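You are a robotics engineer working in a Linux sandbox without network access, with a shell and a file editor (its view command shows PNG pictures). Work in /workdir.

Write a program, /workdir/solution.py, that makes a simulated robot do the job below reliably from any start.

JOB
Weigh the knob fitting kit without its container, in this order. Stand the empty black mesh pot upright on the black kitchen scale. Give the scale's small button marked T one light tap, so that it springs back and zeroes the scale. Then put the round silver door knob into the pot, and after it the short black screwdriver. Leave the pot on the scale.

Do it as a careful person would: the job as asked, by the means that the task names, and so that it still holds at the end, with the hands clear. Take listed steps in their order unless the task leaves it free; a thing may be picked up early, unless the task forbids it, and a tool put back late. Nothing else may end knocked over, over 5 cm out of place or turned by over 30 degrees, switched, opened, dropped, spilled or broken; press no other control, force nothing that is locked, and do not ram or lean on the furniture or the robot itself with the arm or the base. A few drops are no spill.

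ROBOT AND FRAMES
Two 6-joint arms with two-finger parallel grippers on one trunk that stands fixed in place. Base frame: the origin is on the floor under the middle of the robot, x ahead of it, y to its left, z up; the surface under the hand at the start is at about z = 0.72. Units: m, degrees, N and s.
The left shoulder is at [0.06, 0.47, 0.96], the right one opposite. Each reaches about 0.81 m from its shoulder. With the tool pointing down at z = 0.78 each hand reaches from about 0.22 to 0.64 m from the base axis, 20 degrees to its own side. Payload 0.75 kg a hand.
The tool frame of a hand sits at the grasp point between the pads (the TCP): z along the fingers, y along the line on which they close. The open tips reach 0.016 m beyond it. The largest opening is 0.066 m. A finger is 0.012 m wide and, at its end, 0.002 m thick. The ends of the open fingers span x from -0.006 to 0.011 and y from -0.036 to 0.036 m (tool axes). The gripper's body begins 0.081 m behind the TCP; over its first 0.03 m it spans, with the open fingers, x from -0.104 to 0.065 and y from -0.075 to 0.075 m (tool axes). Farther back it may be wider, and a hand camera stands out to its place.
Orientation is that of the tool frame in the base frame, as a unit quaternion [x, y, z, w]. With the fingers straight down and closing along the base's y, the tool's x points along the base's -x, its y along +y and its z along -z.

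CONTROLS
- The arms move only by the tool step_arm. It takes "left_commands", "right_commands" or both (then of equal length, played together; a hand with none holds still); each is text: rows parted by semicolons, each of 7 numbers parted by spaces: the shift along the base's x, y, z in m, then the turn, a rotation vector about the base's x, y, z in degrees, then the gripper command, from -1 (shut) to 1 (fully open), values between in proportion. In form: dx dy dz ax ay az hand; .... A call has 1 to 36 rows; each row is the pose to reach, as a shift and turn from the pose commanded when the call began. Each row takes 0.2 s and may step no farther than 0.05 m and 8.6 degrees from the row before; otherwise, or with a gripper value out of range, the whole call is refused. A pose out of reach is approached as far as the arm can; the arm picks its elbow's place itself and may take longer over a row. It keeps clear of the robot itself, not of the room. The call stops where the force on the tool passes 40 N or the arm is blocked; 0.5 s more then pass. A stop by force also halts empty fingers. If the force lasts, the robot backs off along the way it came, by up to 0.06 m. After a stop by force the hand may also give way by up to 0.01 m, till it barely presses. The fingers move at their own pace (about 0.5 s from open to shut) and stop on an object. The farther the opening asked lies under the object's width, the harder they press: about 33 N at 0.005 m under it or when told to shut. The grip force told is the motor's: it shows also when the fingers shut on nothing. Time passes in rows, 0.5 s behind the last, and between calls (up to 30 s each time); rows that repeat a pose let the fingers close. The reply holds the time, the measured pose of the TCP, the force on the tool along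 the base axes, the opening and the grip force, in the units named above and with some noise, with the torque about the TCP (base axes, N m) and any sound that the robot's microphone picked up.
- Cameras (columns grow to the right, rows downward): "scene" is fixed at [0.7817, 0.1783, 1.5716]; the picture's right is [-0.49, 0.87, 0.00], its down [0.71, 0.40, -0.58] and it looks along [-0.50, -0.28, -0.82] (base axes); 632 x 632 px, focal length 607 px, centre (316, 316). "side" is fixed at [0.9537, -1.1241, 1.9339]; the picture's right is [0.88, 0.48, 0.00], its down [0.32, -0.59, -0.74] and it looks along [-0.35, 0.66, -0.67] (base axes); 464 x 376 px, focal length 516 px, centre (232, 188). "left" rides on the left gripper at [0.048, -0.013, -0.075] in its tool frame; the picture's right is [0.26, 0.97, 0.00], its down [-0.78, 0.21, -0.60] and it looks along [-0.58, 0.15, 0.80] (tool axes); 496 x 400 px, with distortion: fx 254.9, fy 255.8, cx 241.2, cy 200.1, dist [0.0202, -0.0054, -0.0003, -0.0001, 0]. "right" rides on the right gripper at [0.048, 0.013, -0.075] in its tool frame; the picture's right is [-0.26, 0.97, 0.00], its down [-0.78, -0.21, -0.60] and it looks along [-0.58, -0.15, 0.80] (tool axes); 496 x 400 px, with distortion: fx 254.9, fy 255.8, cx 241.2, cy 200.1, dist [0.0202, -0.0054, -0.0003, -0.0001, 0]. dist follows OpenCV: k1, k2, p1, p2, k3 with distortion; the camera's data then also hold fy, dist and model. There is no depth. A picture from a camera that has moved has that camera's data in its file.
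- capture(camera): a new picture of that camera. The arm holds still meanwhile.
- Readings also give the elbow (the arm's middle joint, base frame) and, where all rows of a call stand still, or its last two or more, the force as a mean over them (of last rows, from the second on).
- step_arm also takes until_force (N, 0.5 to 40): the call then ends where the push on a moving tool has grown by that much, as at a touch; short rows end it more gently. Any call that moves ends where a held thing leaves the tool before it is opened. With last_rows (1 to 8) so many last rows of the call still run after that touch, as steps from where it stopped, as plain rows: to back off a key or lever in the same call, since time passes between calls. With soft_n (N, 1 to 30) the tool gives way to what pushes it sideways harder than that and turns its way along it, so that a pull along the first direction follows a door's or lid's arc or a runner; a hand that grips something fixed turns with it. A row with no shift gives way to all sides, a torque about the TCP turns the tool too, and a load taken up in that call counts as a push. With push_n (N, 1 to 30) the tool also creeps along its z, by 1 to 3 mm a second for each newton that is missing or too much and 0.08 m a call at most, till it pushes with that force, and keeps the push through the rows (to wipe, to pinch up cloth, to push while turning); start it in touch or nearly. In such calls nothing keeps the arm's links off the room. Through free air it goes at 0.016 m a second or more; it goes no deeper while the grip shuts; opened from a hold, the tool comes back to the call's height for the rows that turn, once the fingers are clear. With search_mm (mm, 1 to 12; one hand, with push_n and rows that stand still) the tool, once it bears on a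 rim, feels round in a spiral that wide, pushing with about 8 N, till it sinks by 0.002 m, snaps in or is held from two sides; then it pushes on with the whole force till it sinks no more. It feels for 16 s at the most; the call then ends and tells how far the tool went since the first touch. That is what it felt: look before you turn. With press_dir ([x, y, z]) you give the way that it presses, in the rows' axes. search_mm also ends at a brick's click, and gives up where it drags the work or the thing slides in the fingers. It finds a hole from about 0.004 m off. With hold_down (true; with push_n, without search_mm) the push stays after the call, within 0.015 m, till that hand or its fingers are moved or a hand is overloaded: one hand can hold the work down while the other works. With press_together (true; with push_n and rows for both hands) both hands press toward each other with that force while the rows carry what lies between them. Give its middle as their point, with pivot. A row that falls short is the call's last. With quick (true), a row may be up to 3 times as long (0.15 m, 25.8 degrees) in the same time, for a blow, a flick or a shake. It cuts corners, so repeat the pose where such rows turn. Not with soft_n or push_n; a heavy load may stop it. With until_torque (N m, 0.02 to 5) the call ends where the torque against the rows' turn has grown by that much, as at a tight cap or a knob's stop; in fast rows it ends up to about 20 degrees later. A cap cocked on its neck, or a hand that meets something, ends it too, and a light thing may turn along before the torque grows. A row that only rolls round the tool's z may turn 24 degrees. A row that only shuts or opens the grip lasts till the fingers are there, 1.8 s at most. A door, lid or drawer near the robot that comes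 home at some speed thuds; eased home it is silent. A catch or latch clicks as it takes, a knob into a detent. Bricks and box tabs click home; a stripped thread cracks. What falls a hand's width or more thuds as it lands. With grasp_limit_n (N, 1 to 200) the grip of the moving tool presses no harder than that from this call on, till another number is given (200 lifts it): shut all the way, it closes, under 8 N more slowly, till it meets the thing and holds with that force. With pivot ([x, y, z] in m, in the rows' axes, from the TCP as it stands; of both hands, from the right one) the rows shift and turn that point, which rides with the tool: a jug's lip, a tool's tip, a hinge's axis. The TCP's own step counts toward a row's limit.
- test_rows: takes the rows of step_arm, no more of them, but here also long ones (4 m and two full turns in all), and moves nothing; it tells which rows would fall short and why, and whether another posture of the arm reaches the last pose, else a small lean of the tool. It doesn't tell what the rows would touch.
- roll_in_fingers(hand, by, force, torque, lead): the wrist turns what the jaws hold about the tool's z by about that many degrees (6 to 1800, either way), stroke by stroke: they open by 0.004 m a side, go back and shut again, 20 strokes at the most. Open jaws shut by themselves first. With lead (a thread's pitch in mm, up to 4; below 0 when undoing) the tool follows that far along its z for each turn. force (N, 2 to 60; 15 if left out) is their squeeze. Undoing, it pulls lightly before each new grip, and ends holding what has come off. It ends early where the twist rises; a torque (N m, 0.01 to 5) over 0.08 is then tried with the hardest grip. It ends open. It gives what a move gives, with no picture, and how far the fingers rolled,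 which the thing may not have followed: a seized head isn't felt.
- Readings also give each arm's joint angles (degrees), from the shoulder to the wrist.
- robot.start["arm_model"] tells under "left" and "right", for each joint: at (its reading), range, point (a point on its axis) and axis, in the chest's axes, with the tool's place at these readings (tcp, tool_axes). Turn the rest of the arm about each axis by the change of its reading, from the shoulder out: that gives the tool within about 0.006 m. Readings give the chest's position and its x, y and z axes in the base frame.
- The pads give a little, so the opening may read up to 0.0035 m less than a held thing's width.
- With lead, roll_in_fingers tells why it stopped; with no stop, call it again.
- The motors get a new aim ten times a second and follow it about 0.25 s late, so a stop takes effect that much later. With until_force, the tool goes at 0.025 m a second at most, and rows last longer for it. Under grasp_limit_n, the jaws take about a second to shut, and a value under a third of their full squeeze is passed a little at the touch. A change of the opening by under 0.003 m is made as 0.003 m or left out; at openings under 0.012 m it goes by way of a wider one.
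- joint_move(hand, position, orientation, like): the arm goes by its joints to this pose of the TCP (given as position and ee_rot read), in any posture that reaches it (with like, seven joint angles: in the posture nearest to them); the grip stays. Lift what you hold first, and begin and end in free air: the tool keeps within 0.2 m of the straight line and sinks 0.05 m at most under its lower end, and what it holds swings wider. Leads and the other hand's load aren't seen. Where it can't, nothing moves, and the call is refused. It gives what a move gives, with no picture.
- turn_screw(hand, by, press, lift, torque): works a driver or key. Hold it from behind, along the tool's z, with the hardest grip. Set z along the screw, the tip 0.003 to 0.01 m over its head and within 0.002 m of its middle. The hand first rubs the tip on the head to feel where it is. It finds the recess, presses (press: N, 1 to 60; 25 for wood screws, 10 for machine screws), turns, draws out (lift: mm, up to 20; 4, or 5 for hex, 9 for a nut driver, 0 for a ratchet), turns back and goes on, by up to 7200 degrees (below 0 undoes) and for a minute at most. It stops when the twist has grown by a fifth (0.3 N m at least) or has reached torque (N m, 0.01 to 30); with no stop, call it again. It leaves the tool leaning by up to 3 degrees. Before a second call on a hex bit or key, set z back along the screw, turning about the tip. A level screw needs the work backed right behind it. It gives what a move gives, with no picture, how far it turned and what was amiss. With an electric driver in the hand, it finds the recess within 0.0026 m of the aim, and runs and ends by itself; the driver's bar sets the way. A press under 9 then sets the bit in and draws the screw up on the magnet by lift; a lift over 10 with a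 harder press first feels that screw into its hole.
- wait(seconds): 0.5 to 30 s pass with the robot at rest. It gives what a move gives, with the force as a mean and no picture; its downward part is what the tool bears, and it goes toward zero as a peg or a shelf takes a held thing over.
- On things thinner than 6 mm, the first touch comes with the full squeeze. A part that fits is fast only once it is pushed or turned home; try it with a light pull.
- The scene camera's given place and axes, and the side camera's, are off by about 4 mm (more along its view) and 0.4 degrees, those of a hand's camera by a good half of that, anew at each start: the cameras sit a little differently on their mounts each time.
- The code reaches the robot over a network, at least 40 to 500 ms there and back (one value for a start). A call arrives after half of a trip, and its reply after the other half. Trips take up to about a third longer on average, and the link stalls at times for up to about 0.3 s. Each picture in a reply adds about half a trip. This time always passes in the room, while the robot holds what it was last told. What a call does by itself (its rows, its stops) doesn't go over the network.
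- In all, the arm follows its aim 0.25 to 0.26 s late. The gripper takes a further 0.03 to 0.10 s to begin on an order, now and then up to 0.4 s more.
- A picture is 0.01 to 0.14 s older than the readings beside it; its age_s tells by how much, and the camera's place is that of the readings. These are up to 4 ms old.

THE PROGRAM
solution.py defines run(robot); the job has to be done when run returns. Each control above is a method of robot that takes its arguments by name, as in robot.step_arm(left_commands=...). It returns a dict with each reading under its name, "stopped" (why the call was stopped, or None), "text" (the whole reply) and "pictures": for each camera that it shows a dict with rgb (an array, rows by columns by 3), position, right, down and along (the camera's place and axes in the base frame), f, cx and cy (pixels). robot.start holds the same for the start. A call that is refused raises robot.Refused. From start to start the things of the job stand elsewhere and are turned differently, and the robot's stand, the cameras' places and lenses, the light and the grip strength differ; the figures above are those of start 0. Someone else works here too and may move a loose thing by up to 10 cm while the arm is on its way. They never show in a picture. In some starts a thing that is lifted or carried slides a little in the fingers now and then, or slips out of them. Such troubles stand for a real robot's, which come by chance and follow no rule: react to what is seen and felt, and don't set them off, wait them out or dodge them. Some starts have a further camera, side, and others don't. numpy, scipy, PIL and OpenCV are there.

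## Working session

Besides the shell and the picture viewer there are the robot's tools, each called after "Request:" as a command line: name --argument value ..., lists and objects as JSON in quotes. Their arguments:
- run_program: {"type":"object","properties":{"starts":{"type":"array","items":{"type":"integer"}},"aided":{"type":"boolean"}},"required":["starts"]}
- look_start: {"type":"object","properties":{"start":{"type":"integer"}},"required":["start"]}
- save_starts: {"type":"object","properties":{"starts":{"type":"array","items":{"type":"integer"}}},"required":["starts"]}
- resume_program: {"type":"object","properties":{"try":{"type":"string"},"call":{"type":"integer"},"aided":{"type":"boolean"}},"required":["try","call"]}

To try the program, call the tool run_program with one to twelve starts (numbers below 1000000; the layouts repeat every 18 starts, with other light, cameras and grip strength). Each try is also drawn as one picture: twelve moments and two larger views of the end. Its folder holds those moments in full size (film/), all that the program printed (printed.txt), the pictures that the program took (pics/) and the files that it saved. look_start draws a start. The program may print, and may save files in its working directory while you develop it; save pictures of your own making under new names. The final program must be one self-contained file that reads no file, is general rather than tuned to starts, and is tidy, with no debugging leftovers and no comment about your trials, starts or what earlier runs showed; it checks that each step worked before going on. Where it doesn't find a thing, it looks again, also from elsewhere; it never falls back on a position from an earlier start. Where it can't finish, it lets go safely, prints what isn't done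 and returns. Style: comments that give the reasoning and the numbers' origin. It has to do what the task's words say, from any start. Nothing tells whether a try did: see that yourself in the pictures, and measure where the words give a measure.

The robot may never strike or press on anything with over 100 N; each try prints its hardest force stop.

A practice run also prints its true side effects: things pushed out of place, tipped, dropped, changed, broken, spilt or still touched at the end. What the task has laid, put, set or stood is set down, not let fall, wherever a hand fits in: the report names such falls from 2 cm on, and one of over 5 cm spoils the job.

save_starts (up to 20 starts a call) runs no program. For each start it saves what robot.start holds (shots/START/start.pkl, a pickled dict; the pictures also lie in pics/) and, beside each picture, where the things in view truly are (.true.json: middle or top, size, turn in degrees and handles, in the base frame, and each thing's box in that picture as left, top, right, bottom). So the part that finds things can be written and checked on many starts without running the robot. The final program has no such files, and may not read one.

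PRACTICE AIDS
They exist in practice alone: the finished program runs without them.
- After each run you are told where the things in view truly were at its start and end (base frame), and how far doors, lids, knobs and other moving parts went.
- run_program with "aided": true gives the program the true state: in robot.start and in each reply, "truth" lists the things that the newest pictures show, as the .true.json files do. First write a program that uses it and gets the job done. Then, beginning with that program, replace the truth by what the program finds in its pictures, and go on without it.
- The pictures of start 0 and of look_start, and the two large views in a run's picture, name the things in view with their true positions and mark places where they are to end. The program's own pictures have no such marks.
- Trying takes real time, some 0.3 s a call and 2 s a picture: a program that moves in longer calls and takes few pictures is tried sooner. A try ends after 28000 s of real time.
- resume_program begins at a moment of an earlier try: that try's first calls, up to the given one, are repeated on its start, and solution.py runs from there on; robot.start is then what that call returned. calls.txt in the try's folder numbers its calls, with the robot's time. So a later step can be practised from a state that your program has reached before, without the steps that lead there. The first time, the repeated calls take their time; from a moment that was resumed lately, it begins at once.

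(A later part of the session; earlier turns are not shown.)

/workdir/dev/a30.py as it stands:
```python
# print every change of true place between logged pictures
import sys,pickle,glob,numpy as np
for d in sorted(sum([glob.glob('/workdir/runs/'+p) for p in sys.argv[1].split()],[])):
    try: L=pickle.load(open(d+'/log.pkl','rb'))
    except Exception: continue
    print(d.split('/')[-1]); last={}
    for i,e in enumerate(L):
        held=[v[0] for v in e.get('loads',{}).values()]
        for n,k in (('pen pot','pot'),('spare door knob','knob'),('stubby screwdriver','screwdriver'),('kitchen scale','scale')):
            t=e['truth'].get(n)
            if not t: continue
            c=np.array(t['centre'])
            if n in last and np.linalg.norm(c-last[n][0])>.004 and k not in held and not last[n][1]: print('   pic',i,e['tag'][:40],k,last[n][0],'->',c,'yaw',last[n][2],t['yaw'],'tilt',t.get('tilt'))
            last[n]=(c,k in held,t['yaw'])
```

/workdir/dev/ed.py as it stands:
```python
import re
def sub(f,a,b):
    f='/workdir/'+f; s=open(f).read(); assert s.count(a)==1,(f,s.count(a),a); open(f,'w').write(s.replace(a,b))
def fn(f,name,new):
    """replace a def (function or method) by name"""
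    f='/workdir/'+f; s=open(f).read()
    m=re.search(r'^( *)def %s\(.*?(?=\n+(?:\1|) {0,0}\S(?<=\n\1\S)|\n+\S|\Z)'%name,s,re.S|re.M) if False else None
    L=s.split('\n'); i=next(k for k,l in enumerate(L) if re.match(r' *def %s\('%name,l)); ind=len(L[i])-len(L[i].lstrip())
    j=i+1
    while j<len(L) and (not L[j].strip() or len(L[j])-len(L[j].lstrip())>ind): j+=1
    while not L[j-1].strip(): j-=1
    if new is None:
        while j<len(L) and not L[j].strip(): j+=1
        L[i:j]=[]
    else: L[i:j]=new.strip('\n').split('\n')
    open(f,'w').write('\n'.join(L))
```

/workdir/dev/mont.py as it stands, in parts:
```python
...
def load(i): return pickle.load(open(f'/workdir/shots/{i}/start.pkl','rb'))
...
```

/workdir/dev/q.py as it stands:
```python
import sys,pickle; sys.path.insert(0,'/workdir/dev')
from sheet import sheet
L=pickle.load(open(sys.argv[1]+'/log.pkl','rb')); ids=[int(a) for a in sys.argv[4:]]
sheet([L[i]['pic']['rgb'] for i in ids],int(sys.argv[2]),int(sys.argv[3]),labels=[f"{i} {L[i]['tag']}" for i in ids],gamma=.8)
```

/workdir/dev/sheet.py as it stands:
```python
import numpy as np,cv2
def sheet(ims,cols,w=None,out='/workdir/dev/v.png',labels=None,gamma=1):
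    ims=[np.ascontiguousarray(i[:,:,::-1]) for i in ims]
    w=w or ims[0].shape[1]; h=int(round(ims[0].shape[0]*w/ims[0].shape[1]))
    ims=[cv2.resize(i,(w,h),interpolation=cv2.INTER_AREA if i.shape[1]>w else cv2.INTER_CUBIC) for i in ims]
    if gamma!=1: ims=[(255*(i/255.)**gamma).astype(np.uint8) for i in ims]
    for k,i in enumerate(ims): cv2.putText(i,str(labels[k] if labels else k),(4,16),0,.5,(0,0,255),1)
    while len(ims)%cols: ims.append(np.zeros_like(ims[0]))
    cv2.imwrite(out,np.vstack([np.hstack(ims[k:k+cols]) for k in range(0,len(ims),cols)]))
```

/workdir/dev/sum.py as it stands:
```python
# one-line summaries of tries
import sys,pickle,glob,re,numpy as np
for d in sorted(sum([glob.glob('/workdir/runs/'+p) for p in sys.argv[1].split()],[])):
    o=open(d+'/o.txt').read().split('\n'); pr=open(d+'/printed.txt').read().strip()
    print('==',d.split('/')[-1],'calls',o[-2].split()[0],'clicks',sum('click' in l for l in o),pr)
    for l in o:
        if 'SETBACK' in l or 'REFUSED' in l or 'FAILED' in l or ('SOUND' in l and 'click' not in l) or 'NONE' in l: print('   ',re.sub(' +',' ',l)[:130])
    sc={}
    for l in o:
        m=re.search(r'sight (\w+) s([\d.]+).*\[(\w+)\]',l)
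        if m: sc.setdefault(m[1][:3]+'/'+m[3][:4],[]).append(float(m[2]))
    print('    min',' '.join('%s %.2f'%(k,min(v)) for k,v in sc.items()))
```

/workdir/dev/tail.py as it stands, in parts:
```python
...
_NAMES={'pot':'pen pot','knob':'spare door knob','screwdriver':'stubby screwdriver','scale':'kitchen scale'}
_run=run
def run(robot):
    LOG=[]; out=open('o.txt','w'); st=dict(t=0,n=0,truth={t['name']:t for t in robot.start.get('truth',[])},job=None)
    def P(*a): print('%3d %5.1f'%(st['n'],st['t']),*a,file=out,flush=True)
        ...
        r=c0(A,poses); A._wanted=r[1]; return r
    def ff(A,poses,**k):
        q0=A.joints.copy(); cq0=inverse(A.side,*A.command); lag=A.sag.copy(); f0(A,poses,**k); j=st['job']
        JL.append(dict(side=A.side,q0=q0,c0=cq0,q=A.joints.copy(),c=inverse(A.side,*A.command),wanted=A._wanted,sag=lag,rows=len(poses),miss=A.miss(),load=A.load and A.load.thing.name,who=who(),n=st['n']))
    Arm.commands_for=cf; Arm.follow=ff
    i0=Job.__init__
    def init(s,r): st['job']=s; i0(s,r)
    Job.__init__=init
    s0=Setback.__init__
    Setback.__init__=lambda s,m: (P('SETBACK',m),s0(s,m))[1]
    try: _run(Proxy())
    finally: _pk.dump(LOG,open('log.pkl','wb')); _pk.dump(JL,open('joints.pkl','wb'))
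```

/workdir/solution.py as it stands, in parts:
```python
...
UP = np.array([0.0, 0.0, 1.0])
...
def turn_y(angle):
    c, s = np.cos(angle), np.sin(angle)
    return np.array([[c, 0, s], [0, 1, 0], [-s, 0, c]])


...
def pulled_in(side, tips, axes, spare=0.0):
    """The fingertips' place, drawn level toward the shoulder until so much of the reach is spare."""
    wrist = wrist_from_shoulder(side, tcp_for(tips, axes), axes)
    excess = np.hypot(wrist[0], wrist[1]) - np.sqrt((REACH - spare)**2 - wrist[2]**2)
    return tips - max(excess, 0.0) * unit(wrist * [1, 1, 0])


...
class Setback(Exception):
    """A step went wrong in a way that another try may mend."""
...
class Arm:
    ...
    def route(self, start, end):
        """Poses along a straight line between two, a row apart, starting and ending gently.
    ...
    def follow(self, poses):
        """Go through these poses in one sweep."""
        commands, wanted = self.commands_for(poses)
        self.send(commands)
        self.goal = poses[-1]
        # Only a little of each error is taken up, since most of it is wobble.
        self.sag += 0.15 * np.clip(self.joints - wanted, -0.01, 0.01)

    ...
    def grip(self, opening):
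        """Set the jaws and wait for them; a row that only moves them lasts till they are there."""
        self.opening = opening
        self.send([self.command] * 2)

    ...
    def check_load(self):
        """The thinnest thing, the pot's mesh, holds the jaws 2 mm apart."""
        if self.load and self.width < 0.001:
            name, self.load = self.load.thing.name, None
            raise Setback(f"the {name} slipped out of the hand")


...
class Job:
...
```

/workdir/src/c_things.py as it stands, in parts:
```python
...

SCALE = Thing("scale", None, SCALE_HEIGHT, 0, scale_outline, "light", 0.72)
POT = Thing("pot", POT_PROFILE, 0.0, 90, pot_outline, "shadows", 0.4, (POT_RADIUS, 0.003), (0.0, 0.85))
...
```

Request:
run_program --starts '[31,1010,1018,1021,1027,1032,1033,1035,1036,1012,1024,1005]' --aided true

```text
start 31: the program ran to its end; ended at 247 s after 127 calls; force stops 0; side effects: none; picture: runs/021_start31/film.png
truly, at the start (base frame, m): pen pot middle [0.45, -0.355, 0.769], turned -45.0 degrees; kitchen scale pan top [0.418, -0.1, 0.738], turned -90.0 degrees; kitchen scale tare button middle [0.314, -0.155, 0.739], slid to -0.0 (shut 0.0, open 0.002); spare door knob middle [0.488, 0.128, 0.734], turned -179.0 degrees; stubby screwdriver middle [0.392, 0.167, 0.736], turned 154.0 degrees; kitchen scale middle [0.4, -0.1, 0.729], turned -90.0 degrees
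truly, at the end (base frame, m): pen pot middle [0.41, -0.079, 0.787], turned -22.0 degrees; kitchen scale pan top [0.418, -0.1, 0.738], turned -90.0 degrees; kitchen scale tare button middle [0.314, -0.155, 0.739], slid to -0.0 (shut 0.0, open 0.002); spare door knob middle [0.418, -0.082, 0.756], turned 159.0 degrees; stubby screwdriver middle [0.405, -0.075, 0.782], turned 172.0 degrees; cordless screwdriver middle [0.61, 0.386, 0.741], turned 8.0 degrees; screwdriver bit holder middle [0.597, 0.48, 0.741], turned to 0.0 degrees (shut 0.0, open 360.0); screwdriver battery middle [0.621, 0.31, 0.741], turned 8.0 degrees; kitchen scale middle [0.4, -0.1, 0.729], turned -90.0 degrees; padded batten middle [0.7, -0.315, 0.743], turned -89.0 degrees; left door panel middle [0.696, -0.225, 0.78], turned 1.0 degrees; sponge middle [0.4, 0.74, 0.736]; left door release clip middle [0.722, -0.615, 0.812], turned to -0.0 degrees (shut 0.0, open 16.0)
truly, parts that move: kitchen scale tare button slides from 0 (shut) to 2 (open) mm: -0 at the start, -0 to -0 on the way, -0 at the end; screwdriver bit holder turns from 0 (shut) to 360 (open) degrees: 0 at the start, 0 to 0 on the way, 0 at the end; left door release clip turns from 0 (shut) to 16 (open) degrees: -0 at the start, -0 to -0 on the way, -0 at the end; screwdriver reverse button slides from 0 (shut) to 3 (open) mm: -0 at the start, -0 to -0 on the way, -0 at the end; screwdriver forward button slides from 0 (shut) to 3 (open) mm: -0 at the start, -0 to -0 on the way, -0 at the end

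start 1010: the program ran to its end; ended at 239 s after 130 calls; force stops 0; side effects: none; picture: runs/021_start1010/film.png
truly, at the start (base frame, m): pen pot middle [0.391, -0.299, 0.769], turned -30.0 degrees; kitchen scale pan top [0.468, -0.1, 0.738], turned -90.0 degrees; kitchen scale tare button middle [0.364, -0.155, 0.739], slid to -0.0 (shut 0.0, open 0.002); spare door knob middle [0.396, 0.099, 0.734], turned -78.0 degrees; stubby screwdriver middle [0.498, 0.168, 0.736], turned -100.0 degrees; kitchen scale middle [0.45, -0.1, 0.729], turned -90.0 degrees; left door panel middle [0.746, -0.225, 0.78], turned 1.0 degrees; padded batten middle [0.75, -0.315, 0.743], turned -89.0 degrees
truly, at the end (base frame, m): pen pot middle [0.46, -0.081, 0.787], turned -30.0 degrees; kitchen scale pan top [0.468, -0.1, 0.738], turned -90.0 degrees; kitchen scale tare button middle [0.364, -0.155, 0.739], slid to -0.0 (shut 0.0, open 0.002); spare door knob middle [0.468, -0.097, 0.756], turned -42.0 degrees; stubby screwdriver middle [0.464, -0.082, 0.789], turned 160.0 degrees; screwdriver reverse button middle [0.657, 0.409, 0.763], slid to -0.0 (shut 0.0, open 0.003); cordless screwdriver middle [0.66, 0.386, 0.741], turned 8.0 degrees; screwdriver bit holder middle [0.647, 0.48, 0.741], turned to 0.0 degrees (shut 0.0, open 360.0); screwdriver battery middle [0.671, 0.31, 0.741], turned 8.0 degrees; kitchen scale middle [0.45, -0.1, 0.729], turned -90.0 degrees; sponge middle [0.45, 0.74, 0.736]
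truly, parts that move: kitchen scale tare button slides from 0 (shut) to 2 (open) mm: -0 at the start, -0 to -0 on the way, -0 at the end; screwdriver reverse button slides from 0 (shut) to 3 (open) mm: -0 at the start, -0 to -0 on the way, -0 at the end; screwdriver bit holder turns from 0 (shut) to 360 (open) degrees: 0 at the start, 0 to 0 on the way, 0 at the end; left door release clip turns from 0 (shut) to 16 (open) degrees: -0 at the start, -0 to -0 on the way, -0 at the end; screwdriver forward button slides from 0 (shut) to 3 (open) mm: -0 at the start, -0 to -0 on the way, -0 at the end

start 1018: the program ran to its end; ended at 261 s after 126 calls; force stops 0; side effects: none; picture: runs/021_start1018/film.png
truly, at the start (base frame, m): pen pot middle [0.487, -0.345, 0.769], turned 76.0 degrees; kitchen scale pan top [0.468, -0.05, 0.738], turned -90.0 degrees; kitchen scale tare button middle [0.364, -0.105, 0.739], slid to -0.0 (shut 0.0, open 0.002); spare door knob middle [0.346, 0.167, 0.734], turned -121.0 degrees; stubby screwdriver middle [0.495, 0.099, 0.736], turned 42.0 degrees; kitchen scale middle [0.45, -0.05, 0.729], turned -90.0 degrees
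truly, at the end (base frame, m): pen pot middle [0.456, -0.035, 0.787], turned 62.0 degrees; kitchen scale pan top [0.468, -0.05, 0.738], turned -90.0 degrees; kitchen scale tare button middle [0.364, -0.105, 0.739], slid to -0.0 (shut 0.0, open 0.002); spare door knob middle [0.463, -0.048, 0.756], turned -107.0 degrees; stubby screwdriver middle [0.449, -0.032, 0.781], turned 175.0 degrees; cordless screwdriver middle [0.661, 0.436, 0.741], turned 8.0 degrees; screwdriver battery middle [0.671, 0.36, 0.741], turned 8.0 degrees; kitchen scale middle [0.45, -0.05, 0.729], turned -90.0 degrees
truly, parts that move: kitchen scale tare button slides from 0 (shut) to 2 (open) mm: -0 at the start, -0 to -0 on the way, -0 at the end; screwdriver forward button slides from 0 (shut) to 3 (open) mm: -0 at the start, -0 to -0 on the way, -0 at the end; screwdriver reverse button slides from 0 (shut) to 3 (open) mm: -0 at the start, -0 to -0 on the way, -0 at the end; screwdriver bit holder turns from 0 (shut) to 360 (open) degrees: 0 at the start, 0 to 0 on the way, 0 at the end; left door release clip turns from 0 (shut) to 16 (open) degrees: -0 at the start, -0 to -0 on the way, -0 at the end

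start 1021: the program ran to its end; ended at 262 s after 128 calls; force stops 0; side effects: none; picture: runs/021_start1021/film.png
truly, at the start (base frame, m): pen pot middle [0.45, -0.355, 0.769], turned -45.0 degrees; kitchen scale pan top [0.418, -0.1, 0.738], turned -90.0 degrees; kitchen scale tare button middle [0.314, -0.155, 0.739], slid to -0.0 (shut 0.0, open 0.002); spare door knob middle [0.488, 0.128, 0.734], turned -179.0 degrees; stubby screwdriver middle [0.392, 0.167, 0.736], turned 154.0 degrees; kitchen scale middle [0.4, -0.1, 0.729], turned -90.0 degrees; padded batten middle [0.7, 0.045, 0.743], turned -91.0 degrees; screwdriver battery middle [0.621, 0.31, 0.741], turned 8.0 degrees
truly, at the end (base frame, m): pen pot middle [0.405, -0.081, 0.787], turned -11.0 degrees; kitchen scale pan top [0.418, -0.1, 0.738], turned -90.0 degrees; kitchen scale tare button middle [0.314, -0.155, 0.739], slid to -0.0 (shut 0.0, open 0.002); spare door knob middle [0.415, -0.095, 0.756], turned 177.0 degrees; stubby screwdriver middle [0.407, -0.075, 0.781], turned 79.0 degrees; cordless screwdriver middle [0.61, 0.386, 0.741], turned 8.0 degrees; screwdriver battery middle [0.621, 0.31, 0.741], turned 8.0 degrees; kitchen scale middle [0.4, -0.1, 0.729], turned -90.0 degrees; padded batten middle [0.7, -0.315, 0.743], turned -89.0 degrees; left door panel middle [0.696, -0.225, 0.78], turned 1.0 degrees; sponge middle [0.4, 0.74, 0.736]; left door release clip middle [0.722, -0.615, 0.812], turned to -0.0 degrees (shut 0.0, open 16.0)
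truly, parts that move: kitchen scale tare button slides from 0 (shut) to 2 (open) mm: -0 at the start, -0 to -0 on the way, -0 at the end; screwdriver forward button slides from 0 (shut) to 3 (open) mm: -0 at the start, -0 to -0 on the way, -0 at the end; screwdriver bit holder turns from 0 (shut) to 360 (open) degrees: 0 at the start, 0 to 0 on the way, 0 at the end; left door release clip turns from 0 (shut) to 16 (open) degrees: -0 at the start, -0 to -0 on the way, -0 at the end; screwdriver reverse button slides from 0 (shut) to 3 (open) mm: -0 at the start, -0 to -0 on the way, -0 at the end

start 1027: the program ran to its end; ended at 240 s after 131 calls; force stops 0; side effects: none; picture: runs/021_start1027/film.png
truly, at the start (base frame, m): pen pot middle [0.447, -0.16, 0.769], turned 10.0 degrees; kitchen scale pan top [0.468, 0.0, 0.738], turned -90.0 degrees; kitchen scale tare button middle [0.364, -0.055, 0.739], slid to -0.0 (shut 0.0, open 0.002); spare door knob middle [0.358, 0.274, 0.734], turned -78.0 degrees; stubby screwdriver middle [0.496, 0.202, 0.736], turned 42.0 degrees; kitchen scale middle [0.45, 0.0, 0.729], turned -90.0 degrees; screwdriver battery middle [0.671, 0.41, 0.741], turned 8.0 degrees
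truly, at the end (base frame, m): pen pot middle [0.474, -0.002, 0.787], turned -25.0 degrees; kitchen scale pan top [0.468, 0.0, 0.738], turned -90.0 degrees; kitchen scale tare button middle [0.364, -0.055, 0.739], slid to -0.0 (shut 0.0, open 0.002); spare door knob middle [0.474, -0.006, 0.756], turned -85.0 degrees; stubby screwdriver middle [0.474, 0.005, 0.782], turned 82.0 degrees; screwdriver battery middle [0.671, 0.41, 0.741], turned 8.0 degrees; cordless screwdriver middle [0.66, 0.486, 0.741], turned 8.0 degrees; left door release clip middle [0.772, -0.515, 0.812], turned to -0.0 degrees (shut 0.0, open 16.0)
truly, parts that move: kitchen scale tare button slides from 0 (shut) to 2 (open) mm: -0 at the start, -0 to -0 on the way, -0 at the end; left door release clip turns from 0 (shut) to 16 (open) degrees: -0 at the start, -0 to -0 on the way, -0 at the end; screwdriver reverse button slides from 0 (shut) to 3 (open) mm: -0 at the start, -0 to -0 on the way, -0 at the end; screwdriver forward button slides from 0 (shut) to 3 (open) mm: -0 at the start, -0 to -0 on the way, -0 at the end; screwdriver bit holder turns from 0 (shut) to 360 (open) degrees: 0 at the start, 0 to 0 on the way, 0 at the end

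start 1032: the program ran to its end; ended at 299 s after 151 calls; force stops 0; side effects: none; picture: runs/021_start1032/film.png
truly, at the start (base frame, m): pen pot middle [0.435, -0.363, 0.769], turned -102.0 degrees; kitchen scale pan top [0.418, -0.05, 0.738], turned -90.0 degrees; kitchen scale tare button middle [0.314, -0.105, 0.739], slid to -0.0 (shut 0.0, open 0.002); spare door knob middle [0.375, 0.152, 0.734], turned -43.0 degrees; stubby screwdriver middle [0.439, 0.142, 0.736], turned 77.0 degrees; kitchen scale middle [0.4, -0.05, 0.729], turned -90.0 degrees
truly, at the end (base frame, m): pen pot middle [0.421, -0.054, 0.787], turned -78.0 degrees; kitchen scale pan top [0.418, -0.05, 0.738], turned -90.0 degrees; kitchen scale tare button middle [0.314, -0.105, 0.739], slid to -0.0 (shut 0.0, open 0.002); spare door knob middle [0.428, -0.066, 0.756], turned -24.0 degrees; stubby screwdriver middle [0.425, -0.053, 0.789], turned 169.0 degrees; cordless screwdriver middle [0.611, 0.436, 0.741], turned 8.0 degrees; screwdriver battery middle [0.621, 0.36, 0.741], turned 8.0 degrees; left door release clip middle [0.722, -0.565, 0.812], turned to -0.0 degrees (shut 0.0, open 16.0); padded batten middle [0.7, -0.265, 0.743], turned -89.0 degrees; kitchen scale middle [0.4, -0.05, 0.729], turned -90.0 degrees; left door panel middle [0.696, -0.175, 0.78], turned 1.0 degrees
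truly, parts that move: kitchen scale tare button slides from 0 (shut) to 2 (open) mm: -0 at the start, -0 to -0 on the way, -0 at the end; screwdriver bit holder turns from 0 (shut) to 360 (open) degrees: 0 at the start, 0 to 0 on the way, 0 at the end; left door release clip turns from 0 (shut) to 16 (open) degrees: -0 at the start, -0 to -0 on the way, -0 at the end; screwdriver reverse button slides from 0 (shut) to 3 (open) mm: -0 at the start, -0 to -0 on the way, -0 at the end; screwdriver forward button slides from 0 (shut) to 3 (open) mm: -0 at the start, -0 to -0 on the way, -0 at the end

start 1033: the program ran to its end; ended at 276 s after 135 calls; force stops 0; side effects: none; picture: runs/021_start1033/film.png
truly, at the start (base frame, m): pen pot middle [0.367, -0.243, 0.769], turned -23.0 degrees; kitchen scale pan top [0.418, -0.05, 0.738], turned -90.0 degrees; kitchen scale tare button middle [0.314, -0.105, 0.739], slid to -0.0 (shut 0.0, open 0.002); spare door knob middle [0.315, 0.226, 0.734], turned 78.0 degrees; stubby screwdriver middle [0.442, 0.267, 0.736], turned 166.0 degrees; kitchen scale middle [0.4, -0.05, 0.729], turned -90.0 degrees
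truly, at the end (base frame, m): pen pot middle [0.417, -0.055, 0.787], turned -25.0 degrees; kitchen scale pan top [0.418, -0.05, 0.738], turned -90.0 degrees; kitchen scale tare button middle [0.314, -0.105, 0.739], slid to -0.0 (shut 0.0, open 0.002); spare door knob middle [0.429, -0.071, 0.756], turned 67.0 degrees; stubby screwdriver middle [0.419, -0.049, 0.781], turned 77.0 degrees; cordless screwdriver middle [0.611, 0.436, 0.741], turned 8.0 degrees; screwdriver battery middle [0.621, 0.36, 0.741], turned 8.0 degrees; left door release clip middle [0.722, -0.565, 0.812], turned to -0.0 degrees (shut 0.0, open 16.0); padded batten middle [0.7, -0.265, 0.743], turned -89.0 degrees; kitchen scale middle [0.4, -0.05, 0.729], turned -90.0 degrees; left door panel middle [0.696, -0.175, 0.78], turned 1.0 degrees
truly, parts that move: kitchen scale tare button slides from 0 (shut) to 2 (open) mm: -0 at the start, -0 to -0 on the way, -0 at the end; left door release clip turns from 0 (shut) to 16 (open) degrees: -0 at the start, -0 to -0 on the way, -0 at the end; screwdriver reverse button slides from 0 (shut) to 3 (open) mm: -0 at the start, -0 to -0 on the way, -0 at the end; screwdriver forward button slides from 0 (shut) to 3 (open) mm: -0 at the start, -0 to -0 on the way, -0 at the end; screwdriver bit holder turns from 0 (shut) to 360 (open) degrees: 0 at the start, 0 to 0 on the way, 0 at the end

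start 1035: the program ran to its end; ended at 261 s after 134 calls; force stops 0; side effects: none; picture: runs/021_start1035/film.png
truly, at the start (base frame, m): pen pot middle [0.418, -0.283, 0.769], turned -35.0 degrees; kitchen scale pan top [0.468, -0.1, 0.738], turned -90.0 degrees; kitchen scale tare button middle [0.364, -0.155, 0.739], slid to -0.0 (shut 0.0, open 0.002); spare door knob middle [0.523, 0.058, 0.734], turned -23.0 degrees; stubby screwdriver middle [0.479, 0.213, 0.736], turned -133.0 degrees; kitchen scale middle [0.45, -0.1, 0.729], turned -90.0 degrees
truly, at the end (base frame, m): pen pot middle [0.457, -0.085, 0.787], turned -40.0 degrees; kitchen scale pan top [0.468, -0.1, 0.738], turned -90.0 degrees; kitchen scale tare button middle [0.364, -0.155, 0.739], slid to -0.0 (shut 0.0, open 0.002); spare door knob middle [0.463, -0.092, 0.756], turned -62.0 degrees; stubby screwdriver middle [0.452, -0.084, 0.782], turned 158.0 degrees; screwdriver forward button middle [0.654, 0.43, 0.763], slid to -0.0 (shut 0.0, open 0.003); screwdriver reverse button middle [0.657, 0.408, 0.763], slid to -0.0 (shut 0.0, open 0.003); cordless screwdriver middle [0.661, 0.386, 0.741], turned 8.0 degrees; screwdriver bit holder middle [0.647, 0.48, 0.741], turned to 0.0 degrees (shut 0.0, open 360.0); screwdriver battery middle [0.671, 0.31, 0.741], turned 8.0 degrees; kitchen scale middle [0.45, -0.1, 0.729], turned -90.0 degrees; sponge middle [0.45, 0.74, 0.736]
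truly, parts that move: kitchen scale tare button slides from 0 (shut) to 2 (open) mm: -0 at the start, -0 to -0 on the way, -0 at the end; screwdriver forward button slides from 0 (shut) to 3 (open) mm: -0 at the start, -0 to -0 on the way, -0 at the end; screwdriver reverse button slides from 0 (shut) to 3 (open) mm: -0 at the start, -0 to -0 on the way, -0 at the end; screwdriver bit holder turns from 0 (shut) to 360 (open) degrees: 0 at the start, 0 to 0 on the way, 0 at the end; left door release clip turns from 0 (shut) to 16 (open) degrees: -0 at the start, -0 to -0 on the way, -0 at the end

start 1036: the program ran to its end; ended at 240 s after 127 calls; force stops 0; side effects: none; picture: runs/021_start1036/film.png
truly, at the start (base frame, m): pen pot middle [0.487, -0.345, 0.769], turned 76.0 degrees; kitchen scale pan top [0.468, -0.05, 0.738], turned -90.0 degrees; kitchen scale tare button middle [0.364, -0.105, 0.739], slid to -0.0 (shut 0.0, open 0.002); spare door knob middle [0.346, 0.167, 0.734], turned -121.0 degrees; stubby screwdriver middle [0.495, 0.099, 0.736], turned 42.0 degrees; kitchen scale middle [0.45, -0.05, 0.729], turned -90.0 degrees
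truly, at the end (base frame, m): pen pot middle [0.459, -0.035, 0.787], turned 61.0 degrees; kitchen scale pan top [0.468, -0.05, 0.738], turned -90.0 degrees; kitchen scale tare button middle [0.364, -0.105, 0.739], slid to -0.0 (shut 0.0, open 0.002); spare door knob middle [0.471, -0.049, 0.756], turned -112.0 degrees; stubby screwdriver middle [0.453, -0.034, 0.781], turned 174.0 degrees; cordless screwdriver middle [0.661, 0.436, 0.741], turned 8.0 degrees; screwdriver battery middle [0.671, 0.36, 0.741], turned 8.0 degrees; kitchen scale middle [0.45, -0.05, 0.729], turned -90.0 degrees
truly, parts that move: kitchen scale tare button slides from 0 (shut) to 2 (open) mm: -0 at the start, -0 to -0 on the way, -0 at the end; screwdriver reverse button slides from 0 (shut) to 3 (open) mm: -0 at the start, -0 to -0 on the way, -0 at the end; screwdriver forward button slides from 0 (shut) to 3 (open) mm: -0 at the start, -0 to -0 on the way, -0 at the end; screwdriver bit holder turns from 0 (shut) to 360 (open) degrees: 0 at the start, 0 to 0 on the way, 0 at the end; left door release clip turns from 0 (shut) to 16 (open) degrees: -0 at the start, -0 to -0 on the way, -0 at the end

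start 1012: the program ran to its end; ended at 236 s after 127 calls; force stops 0; side effects: none; picture: runs/021_start1012/film.png
truly, at the start (base frame, m): pen pot middle [0.549, -0.177, 0.769], turned -118.0 degrees; kitchen scale pan top [0.518, 0.0, 0.738], turned -90.0 degrees; kitchen scale tare button middle [0.414, -0.055, 0.739], slid to -0.0 (shut 0.0, open 0.002); spare door knob middle [0.496, 0.216, 0.734], turned 30.0 degrees; stubby screwdriver middle [0.572, 0.288, 0.736], turned -178.0 degrees; kitchen scale middle [0.5, 0.0, 0.729], turned -90.0 degrees
truly, at the end (base frame, m): pen pot middle [0.506, 0.015, 0.787], turned -146.0 degrees; kitchen scale pan top [0.518, 0.0, 0.738], turned -90.0 degrees; kitchen scale tare button middle [0.414, -0.055, 0.739], slid to -0.0 (shut 0.0, open 0.002); spare door knob middle [0.522, 0.004, 0.756], turned 46.0 degrees; stubby screwdriver middle [0.507, 0.022, 0.781], turned 90.0 degrees; screwdriver reverse button middle [0.707, 0.508, 0.763], slid to -0.0 (shut 0.0, open 0.003); screwdriver battery middle [0.721, 0.41, 0.741], turned 8.0 degrees; screwdriver forward button middle [0.704, 0.53, 0.763], slid to -0.0 (shut 0.0, open 0.003); cordless screwdriver middle [0.711, 0.486, 0.741], turned 8.0 degrees
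truly, parts that move: kitchen scale tare button slides from 0 (shut) to 2 (open) mm: -0 at the start, -0 to -0 on the way, -0 at the end; screwdriver reverse button slides from 0 (shut) to 3 (open) mm: -0 at the start, -0 to -0 on the way, -0 at the end; screwdriver forward button slides from 0 (shut) to 3 (open) mm: -0 at the start, -0 to -0 on the way, -0 at the end; left door release clip turns from 0 (shut) to 16 (open) degrees: -0 at the start, -0 to -0 on the way, -0 at the end; screwdriver bit holder turns from 0 (shut) to 360 (open) degrees: 0 at the start, 0 to 0 on the way, 0 at the end

start 1024: the program ran to its end; ended at 391 s after 191 calls; force stops 0; side effects: none; picture: runs/021_start1024/film.png
truly, at the start (base frame, m): pen pot middle [0.559, -0.325, 0.769], turned 151.0 degrees; kitchen scale pan top [0.518, -0.05, 0.738], turned -90.0 degrees; kitchen scale tare button middle [0.414, -0.105, 0.739], slid to -0.0 (shut 0.0, open 0.002); spare door knob middle [0.511, 0.211, 0.734], turned 131.0 degrees; stubby screwdriver middle [0.583, 0.291, 0.736], turned 154.0 degrees; kitchen scale middle [0.5, -0.05, 0.729], turned -90.0 degrees
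truly, at the end (base frame, m): pen pot middle [0.502, -0.033, 0.787], turned 137.0 degrees; kitchen scale pan top [0.518, -0.05, 0.738], turned -90.0 degrees; kitchen scale tare button middle [0.414, -0.105, 0.739], slid to -0.0 (shut 0.0, open 0.002); spare door knob middle [0.511, -0.045, 0.756], turned 72.0 degrees; stubby screwdriver middle [0.499, -0.027, 0.781], turned 104.0 degrees; screwdriver reverse button middle [0.707, 0.458, 0.763], slid to -0.0 (shut 0.0, open 0.003); screwdriver forward button middle [0.704, 0.48, 0.763], slid to -0.0 (shut 0.0, open 0.003); cordless screwdriver middle [0.711, 0.436, 0.741], turned 8.0 degrees; screwdriver battery middle [0.721, 0.36, 0.741], turned 8.0 degrees; screwdriver bit holder middle [0.697, 0.53, 0.741], turned to 0.0 degrees (shut 0.0, open 360.0)
truly, parts that move: kitchen scale tare button slides from 0 (shut) to 2 (open) mm: -0 at the start, -0 to -0 on the way, -0 at the end; screwdriver reverse button slides from 0 (shut) to 3 (open) mm: -0 at the start, -0 to -0 on the way, -0 at the end; screwdriver forward button slides from 0 (shut) to 3 (open) mm: -0 at the start, -0 to -0 on the way, -0 at the end; screwdriver bit holder turns from 0 (shut) to 360 (open) degrees: 0 at the start, 0 to 0 on the way, 0 at the end; left door release clip turns from 0 (shut) to 16 (open) degrees: -0 at the start, -0 to -0 on the way, -0 at the end

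start 1005: the program ran to its end; ended at 256 s after 137 calls; force stops 0; side effects: none; picture: runs/021_start1005/film.png
truly, at the start (base frame, m): pen pot middle [0.484, -0.364, 0.769], turned 82.0 degrees; kitchen scale pan top [0.468, -0.05, 0.738], turned -90.0 degrees; kitchen scale tare button middle [0.364, -0.105, 0.739], slid to -0.0 (shut 0.0, open 0.002); spare door knob middle [0.389, 0.254, 0.734], turned -69.0 degrees; stubby screwdriver middle [0.508, 0.213, 0.736], turned 131.0 degrees; kitchen scale middle [0.45, -0.05, 0.729], turned -90.0 degrees
truly, at the end (base frame, m): pen pot middle [0.455, -0.035, 0.787], turned 73.0 degrees; kitchen scale pan top [0.468, -0.05, 0.738], turned -90.0 degrees; kitchen scale tare button middle [0.364, -0.105, 0.739], slid to -0.0 (shut 0.0, open 0.002); spare door knob middle [0.46, -0.038, 0.756], turned -35.0 degrees; stubby screwdriver middle [0.455, -0.028, 0.782], turned 78.0 degrees; cordless screwdriver middle [0.66, 0.436, 0.741], turned 8.0 degrees; screwdriver battery middle [0.671, 0.36, 0.741], turned 8.0 degrees; kitchen scale middle [0.45, -0.05, 0.729], turned -90.0 degrees
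truly, parts that move: kitchen scale tare button slides from 0 (shut) to 2 (open) mm: -0 at the start, -0 to -0 on the way, -0 at the end; screwdriver forward button slides from 0 (shut) to 3 (open) mm: -0 at the start, -0 to -0 on the way, -0 at the end; screwdriver bit holder turns from 0 (shut) to 360 (open) degrees: 0 at the start, 0 to 0 on the way, 0 at the end; screwdriver reverse button slides from 0 (shut) to 3 (open) mm: -0 at the start, -0 to -0 on the way, -0 at the end; left door release clip turns from 0 (shut) to 16 (open) degrees: -0 at the start, -0 to -0 on the way, -0 at the end
```

```bash
cd /workdir && python3 dev/sum.py '021_*' | grep -v "    min" | cut -c1-170; python3 dev/a30.py '021_*' | grep -v "^021"
```

```text
== 021_start1005 calls 137 clicks 1 
== 021_start1010 calls 130 clicks 1 
== 021_start1012 calls 127 clicks 1 
== 021_start1018 calls 126 clicks 1 
== 021_start1021 calls 128 clicks 1 
== 021_start1024 calls 191 clicks 1 
     59 113.7 sight NONE pot s0.03 v1.00 [51.3 18.3 1.7] a0 tilt0 [undisturbed] 
     60 116.3 SETBACK the pot has been moved
     64 132.1 sight NONE scale s0.71 v0.88 [-0.2 0.3 0.5] a0 tilt0 [inspect] 
    155 319.8 SETBACK the left arm stopped in row 2 (left hand): the held thing left the tool; the commanded pose is now the measured 
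== 021_start1027 calls 131 clicks 1 
== 021_start1032 calls 151 clicks 1 
     29 75.3 sight NONE pot s-0.02 v0.56 [36.4 69.4 -2.6] a0 tilt0 [close_in] 
     31 78.4 sight NONE pot s0.09 v0.87 [62.7 75.4 -0. ] a0 tilt0 [close_in] 
     86 170.5 SETBACK the left arm stopped in row 1 (left hand): the held thing left the tool; the commanded pose is now the measured 
== 021_start1033 calls 135 clicks 1 
     30 81.8 sight NONE pot s0.12 v0.56 [-21.7 88.2 0.4] a0 tilt0 [close_in] 
     32 85.5 sight NONE pot s0.01 v0.98 [ 10.3 103.3 -0.5] a0 tilt0 [close_in] 
== 021_start1035 calls 134 clicks 1 
     29 77.0 sight NONE pot s0.09 v0.46 [10.1 67. -2.7] a0 tilt0 [close_in] 
     31 80.4 sight NONE pot s0.04 v0.88 [35.4 83.4 0.5] a0 tilt0 [close_in] 
== 021_start1036 calls 127 clicks 1 
== 021_start31 calls 127 clicks 1 
   pic 22 inspect<weigh<weight_added pot [ 0.451 -0.032  0.787] -> [ 0.454 -0.035  0.787] yaw 74.0 73.0 tilt 0
   pic 8 leads<take<stand_pot pot [ 0.391 -0.299  0.769] -> [ 0.419 -0.389  0.769] yaw -30.0 -29.0 tilt 0
   pic 14 undisturbed<tap pot [ 0.506 -0.03   0.787] -> [ 0.449 -0.054  0.787] yaw 146.0 146.0 tilt 0
   pic 41 inspect<weigh<weight_added knob [ 0.508 -0.039  0.756] -> [ 0.511 -0.045  0.756] yaw 68.0 72.0 tilt 0
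   pic 22 inspect<weigh<weight_added pot [0.47  0.    0.787] -> [ 0.474 -0.003  0.787] yaw -25.0 -25.0 tilt 0
   pic 11 close_in<take<stand_pot pot [ 0.435 -0.363  0.769] -> [ 0.393 -0.423  0.769] yaw -102.0 -104.0 tilt 0
   pic 23 inspect<weigh<weight_added knob [0.375 0.152 0.734] -> [0.38  0.151 0.734] yaw -43.0 -47.0 tilt 0
   pic 11 close_in<take<stand_pot pot [ 0.367 -0.243  0.769] -> [ 0.376 -0.332  0.769] yaw -23.0 -24.0 tilt 0
   pic 11 close_in<take<stand_pot pot [ 0.418 -0.283  0.769] -> [ 0.393 -0.349  0.769] yaw -35.0 -34.0 tilt 0
```

```bash
cd /workdir && awk '$1>=78 && $1<=92' runs/021_start1032/o.txt | cut -c1-200; sed -n '80,90p' runs/021_start1032/calls.txt | cut -c1-200; echo; awk '$1>=58 && $1<=70' runs/021_start1024/o.txt | grep -v follow | cut -c1-200; awk '$1>=150 && $1<=160' runs/021_start1024/o.txt | cut -c1-200; python3 dev/q.py runs/021_start1024 3 496 15 16 17
```

```text
 78 162.9     follow l 1 rows miss [ 1.5 -1.7  1. ] w34.1 take 
 79 163.8     follow l 1 rows miss [ 0.1 -0.2  0.4] w34.1 take 
 80 164.6     follow l 1 rows miss [-0.1  0.4 -0.1] w34.1 take 
 81 165.4     follow l 1 rows miss [0.1 0.5 0.4] w34.1 take 
 82 166.3     follow l 1 rows miss [0.1 0.7 0.3] w34.1 take 
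 83 167.1     follow l 1 rows miss [-0.   0.6 -0.4] w34.1 take 
 84 168.4     grip 0.0 -> 14.3 miss [ 0.3 -0.6 -0.4] 
 85 169.4     follow l 2 rows miss [-0.7  0.8 -0.5] w1.3 take 
 85 169.4     plan_drop tip-knob None lean 24 fall 32 
 86 170.5 STOPPED travel<put_in stopped in row 1 (left hand): the held thing left the tool; the commanded pose is now the measured one
 86 170.5 SETBACK the left arm stopped in row 1 (left hand): the held thing left the tool; the commanded pose is now the measured one
 89 178.2     follow l 16 rows miss [-2.5 -1.5 -2.6] w66.0 travel 
 90 178.2 pic 23 left inspect<weigh<weight_added
 90 178.2     sight scale s0.92 v0.92 [-0.1 -0.1 -0.1] a0 tilt0 [inspect] 
 90 178.2     sight pot s0.62 v1.00 [ 0.5 -0.9 -0.7] a0 tilt0 [inspect] (0.6s)
 90 178.2     knob_in_pot none 
 90 178.2     same_reading True 
 91 185.1     follow l 27 rows miss [ 1.2  1.  -0.3] w66.0 park 
 92 185.1 pic 24 scene leads<take<put_in
80 164.6 s step_arm
81 165.4 s step_arm
82 166.3 s step_arm
83 167.1 s step_arm
84 168.4 s step_arm
85 169.4 s step_arm
86 170.5 s step_arm
87 173.5 s step_arm
88 174.4 s joint_move
89 178.2 s step_arm
90 178.4 s capture

 59 113.7 pic 14 left undisturbed<tap
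 59 113.7     sight scale s0.76 v0.95 [ 0.4 -2.3  1.3] a0 tilt0 [undisturbed] 
 59 113.7     sight NONE pot s0.03 v1.00 [51.3 18.3  1.7] a0 tilt0 [undisturbed] 
 60 116.3 SETBACK the pot has been moved
 64 132.1 pic 15 left inspect<weigh<zeroed
 64 132.1     sight NONE scale s0.71 v0.88 [-0.2  0.3  0.5] a0 tilt0 [inspect] 
 64 132.1     search scale s0.71 [-0.1 -0.1 -0. ] a0 tilt0 | s0.45 [-0.3 -0.2 -0. ] a180 tilt0 | s0.31 [100.4   0.2  -0. ] a179 tilt0 (3.1s)
 66 138.9 pic 16 left inspect<weigh<zeroed
 66 138.9     sight scale s0.82 v1.00 [-0.3 -0.3 -0. ] a0 tilt0 [inspect] 
 66 138.9     sight pot s0.50 v0.89 [-0.9 -0.3  0.3] a0 tilt0 [inspect] (0.6s)
 66 138.9     knob_in_pot none 
 69 153.4 pic 17 right close_in<take<stand_pot<weigh<zeroed
 69 153.4     sight pot s0.61 v1.00 [0.8 0.1 0.1] a0 tilt0 [close_in] 
 69 153.4     plan_pinch lean 20 width 3.0 
150 313.1     follow l 1 rows miss [ 1.  -1.3  0. ] w49.8 take 
151 314.1     follow l 1 rows miss [ 1.1 -1.8  0.4] w49.8 take 
152 315.0     follow l 1 rows miss [ 2.3 -1.6  2.3] w49.8 take 
153 315.9     follow l 1 rows miss [0.8 0.1 1.6] w49.8 take 
154 317.8     grip 0.0 -> 33.7 miss [ 0.2  0.9 -0. ] 
155 319.8 STOPPED take<put_in stopped in row 2 (left hand): the held thing left the tool; the commanded pose is now the measured one
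155 319.8 SETBACK the left arm stopped in row 2 (left hand): the held thing left the tool; the commanded pose is now the measured one
158 328.8     follow l 20 rows miss [ 0.2  1.9 -1.3] w66.0 travel 
159 328.8 pic 34 left inspect<weigh<weight_added
159 328.8     sight scale s0.96 v0.88 [-0.1  0.3  0.4] a0 tilt0 [inspect] 
159 328.8     sight pot s0.65 v1.00 [-0.3 -0.5 -0.2] a0 tilt0 [inspect] (0.6s)
159 328.8     knob_in_pot [  7. -11.   3.] 
159 328.8     same_reading True 
160 336.0     follow l 27 rows miss [-1.9  0.9 -2.5] w66.0 park 
```

View /workdir/dev/v.png

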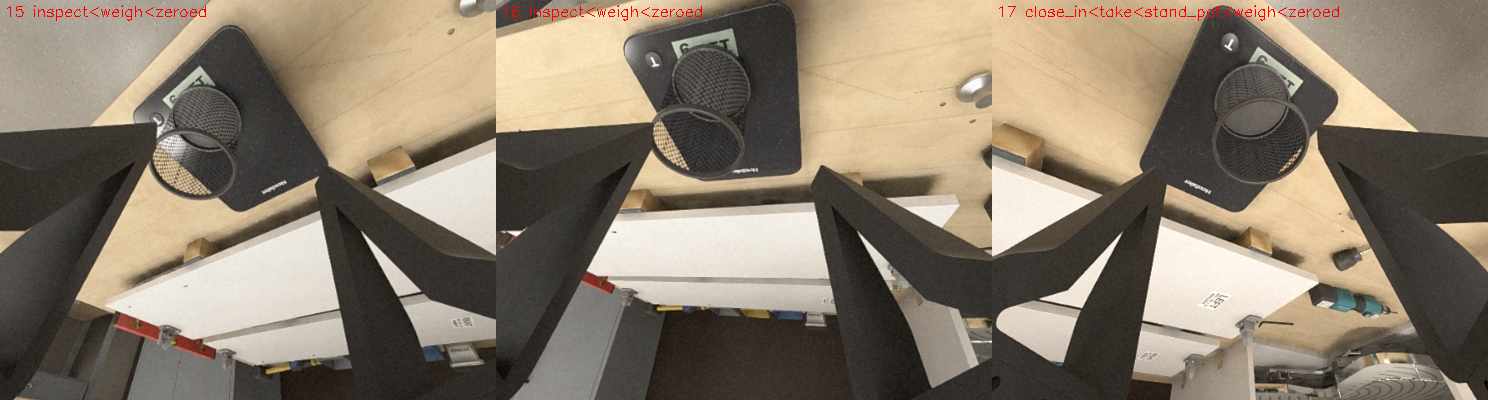

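```bash
cd /workdir && python3 - <<'E'
import sys; sys.path.insert(0,'/workdir/dev')
from ed import *
sub('src/c_things.py','"light", 0.72)','"light", 0.6)')
sub('dev/tail.py',"    s0=Setback.__init__\n","""    if FAULT:
        t0=Job.travel; rng=np.random.default_rng(int(abs(robot.start['left_position'][0])*1e6)); left=dict(FAULT)
        def tr(j,A,tips,axes,*a,**k):
            f=A.load and left.pop(A.load.thing.name,None)
            if f:
                h,part,lean=(rng.uniform(*x) for x in f); p,ax=A.goal
                p=p+h*UP; A.follow(A.route(A.goal,(pulled_in(A.side,p,ax),ax)))
                p=p+part*(tips-p)*[1,1,0]; ax=ax@turn_y(-np.radians(lean)); A.follow(A.route(A.goal,(pulled_in(A.side,p,ax),ax)))
                P('FAULT',A.load.thing.name,h,part,lean); A.grip(A.width+.012); A.grip(0.0); A.check_load()
            return t0(j,A,tips,axes,*a,**k)
        Job.travel=tr
    s0=Setback.__init__
""")
sub('dev/tail.py',"_run=run\n","_run=run\nFAULT=None\n")
E
cat > dev/mk.sh <<'E'
#!/bin/bash
cd /workdir; if [ "$1" = final ]; then cat src/[a-z]_*.py > solution.py; else cat src/[a-z]_*.py dev/tail.py > solution.py; [ -n "$1" ] && echo -e "$1" >> solution.py; fi; python3 -m py_compile solution.py && echo built
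E
dev/mk.sh "FAULT={'knob':((.08,.13),(0,.2),(0,25))}\nTRIES=2"
```

```text
built
```

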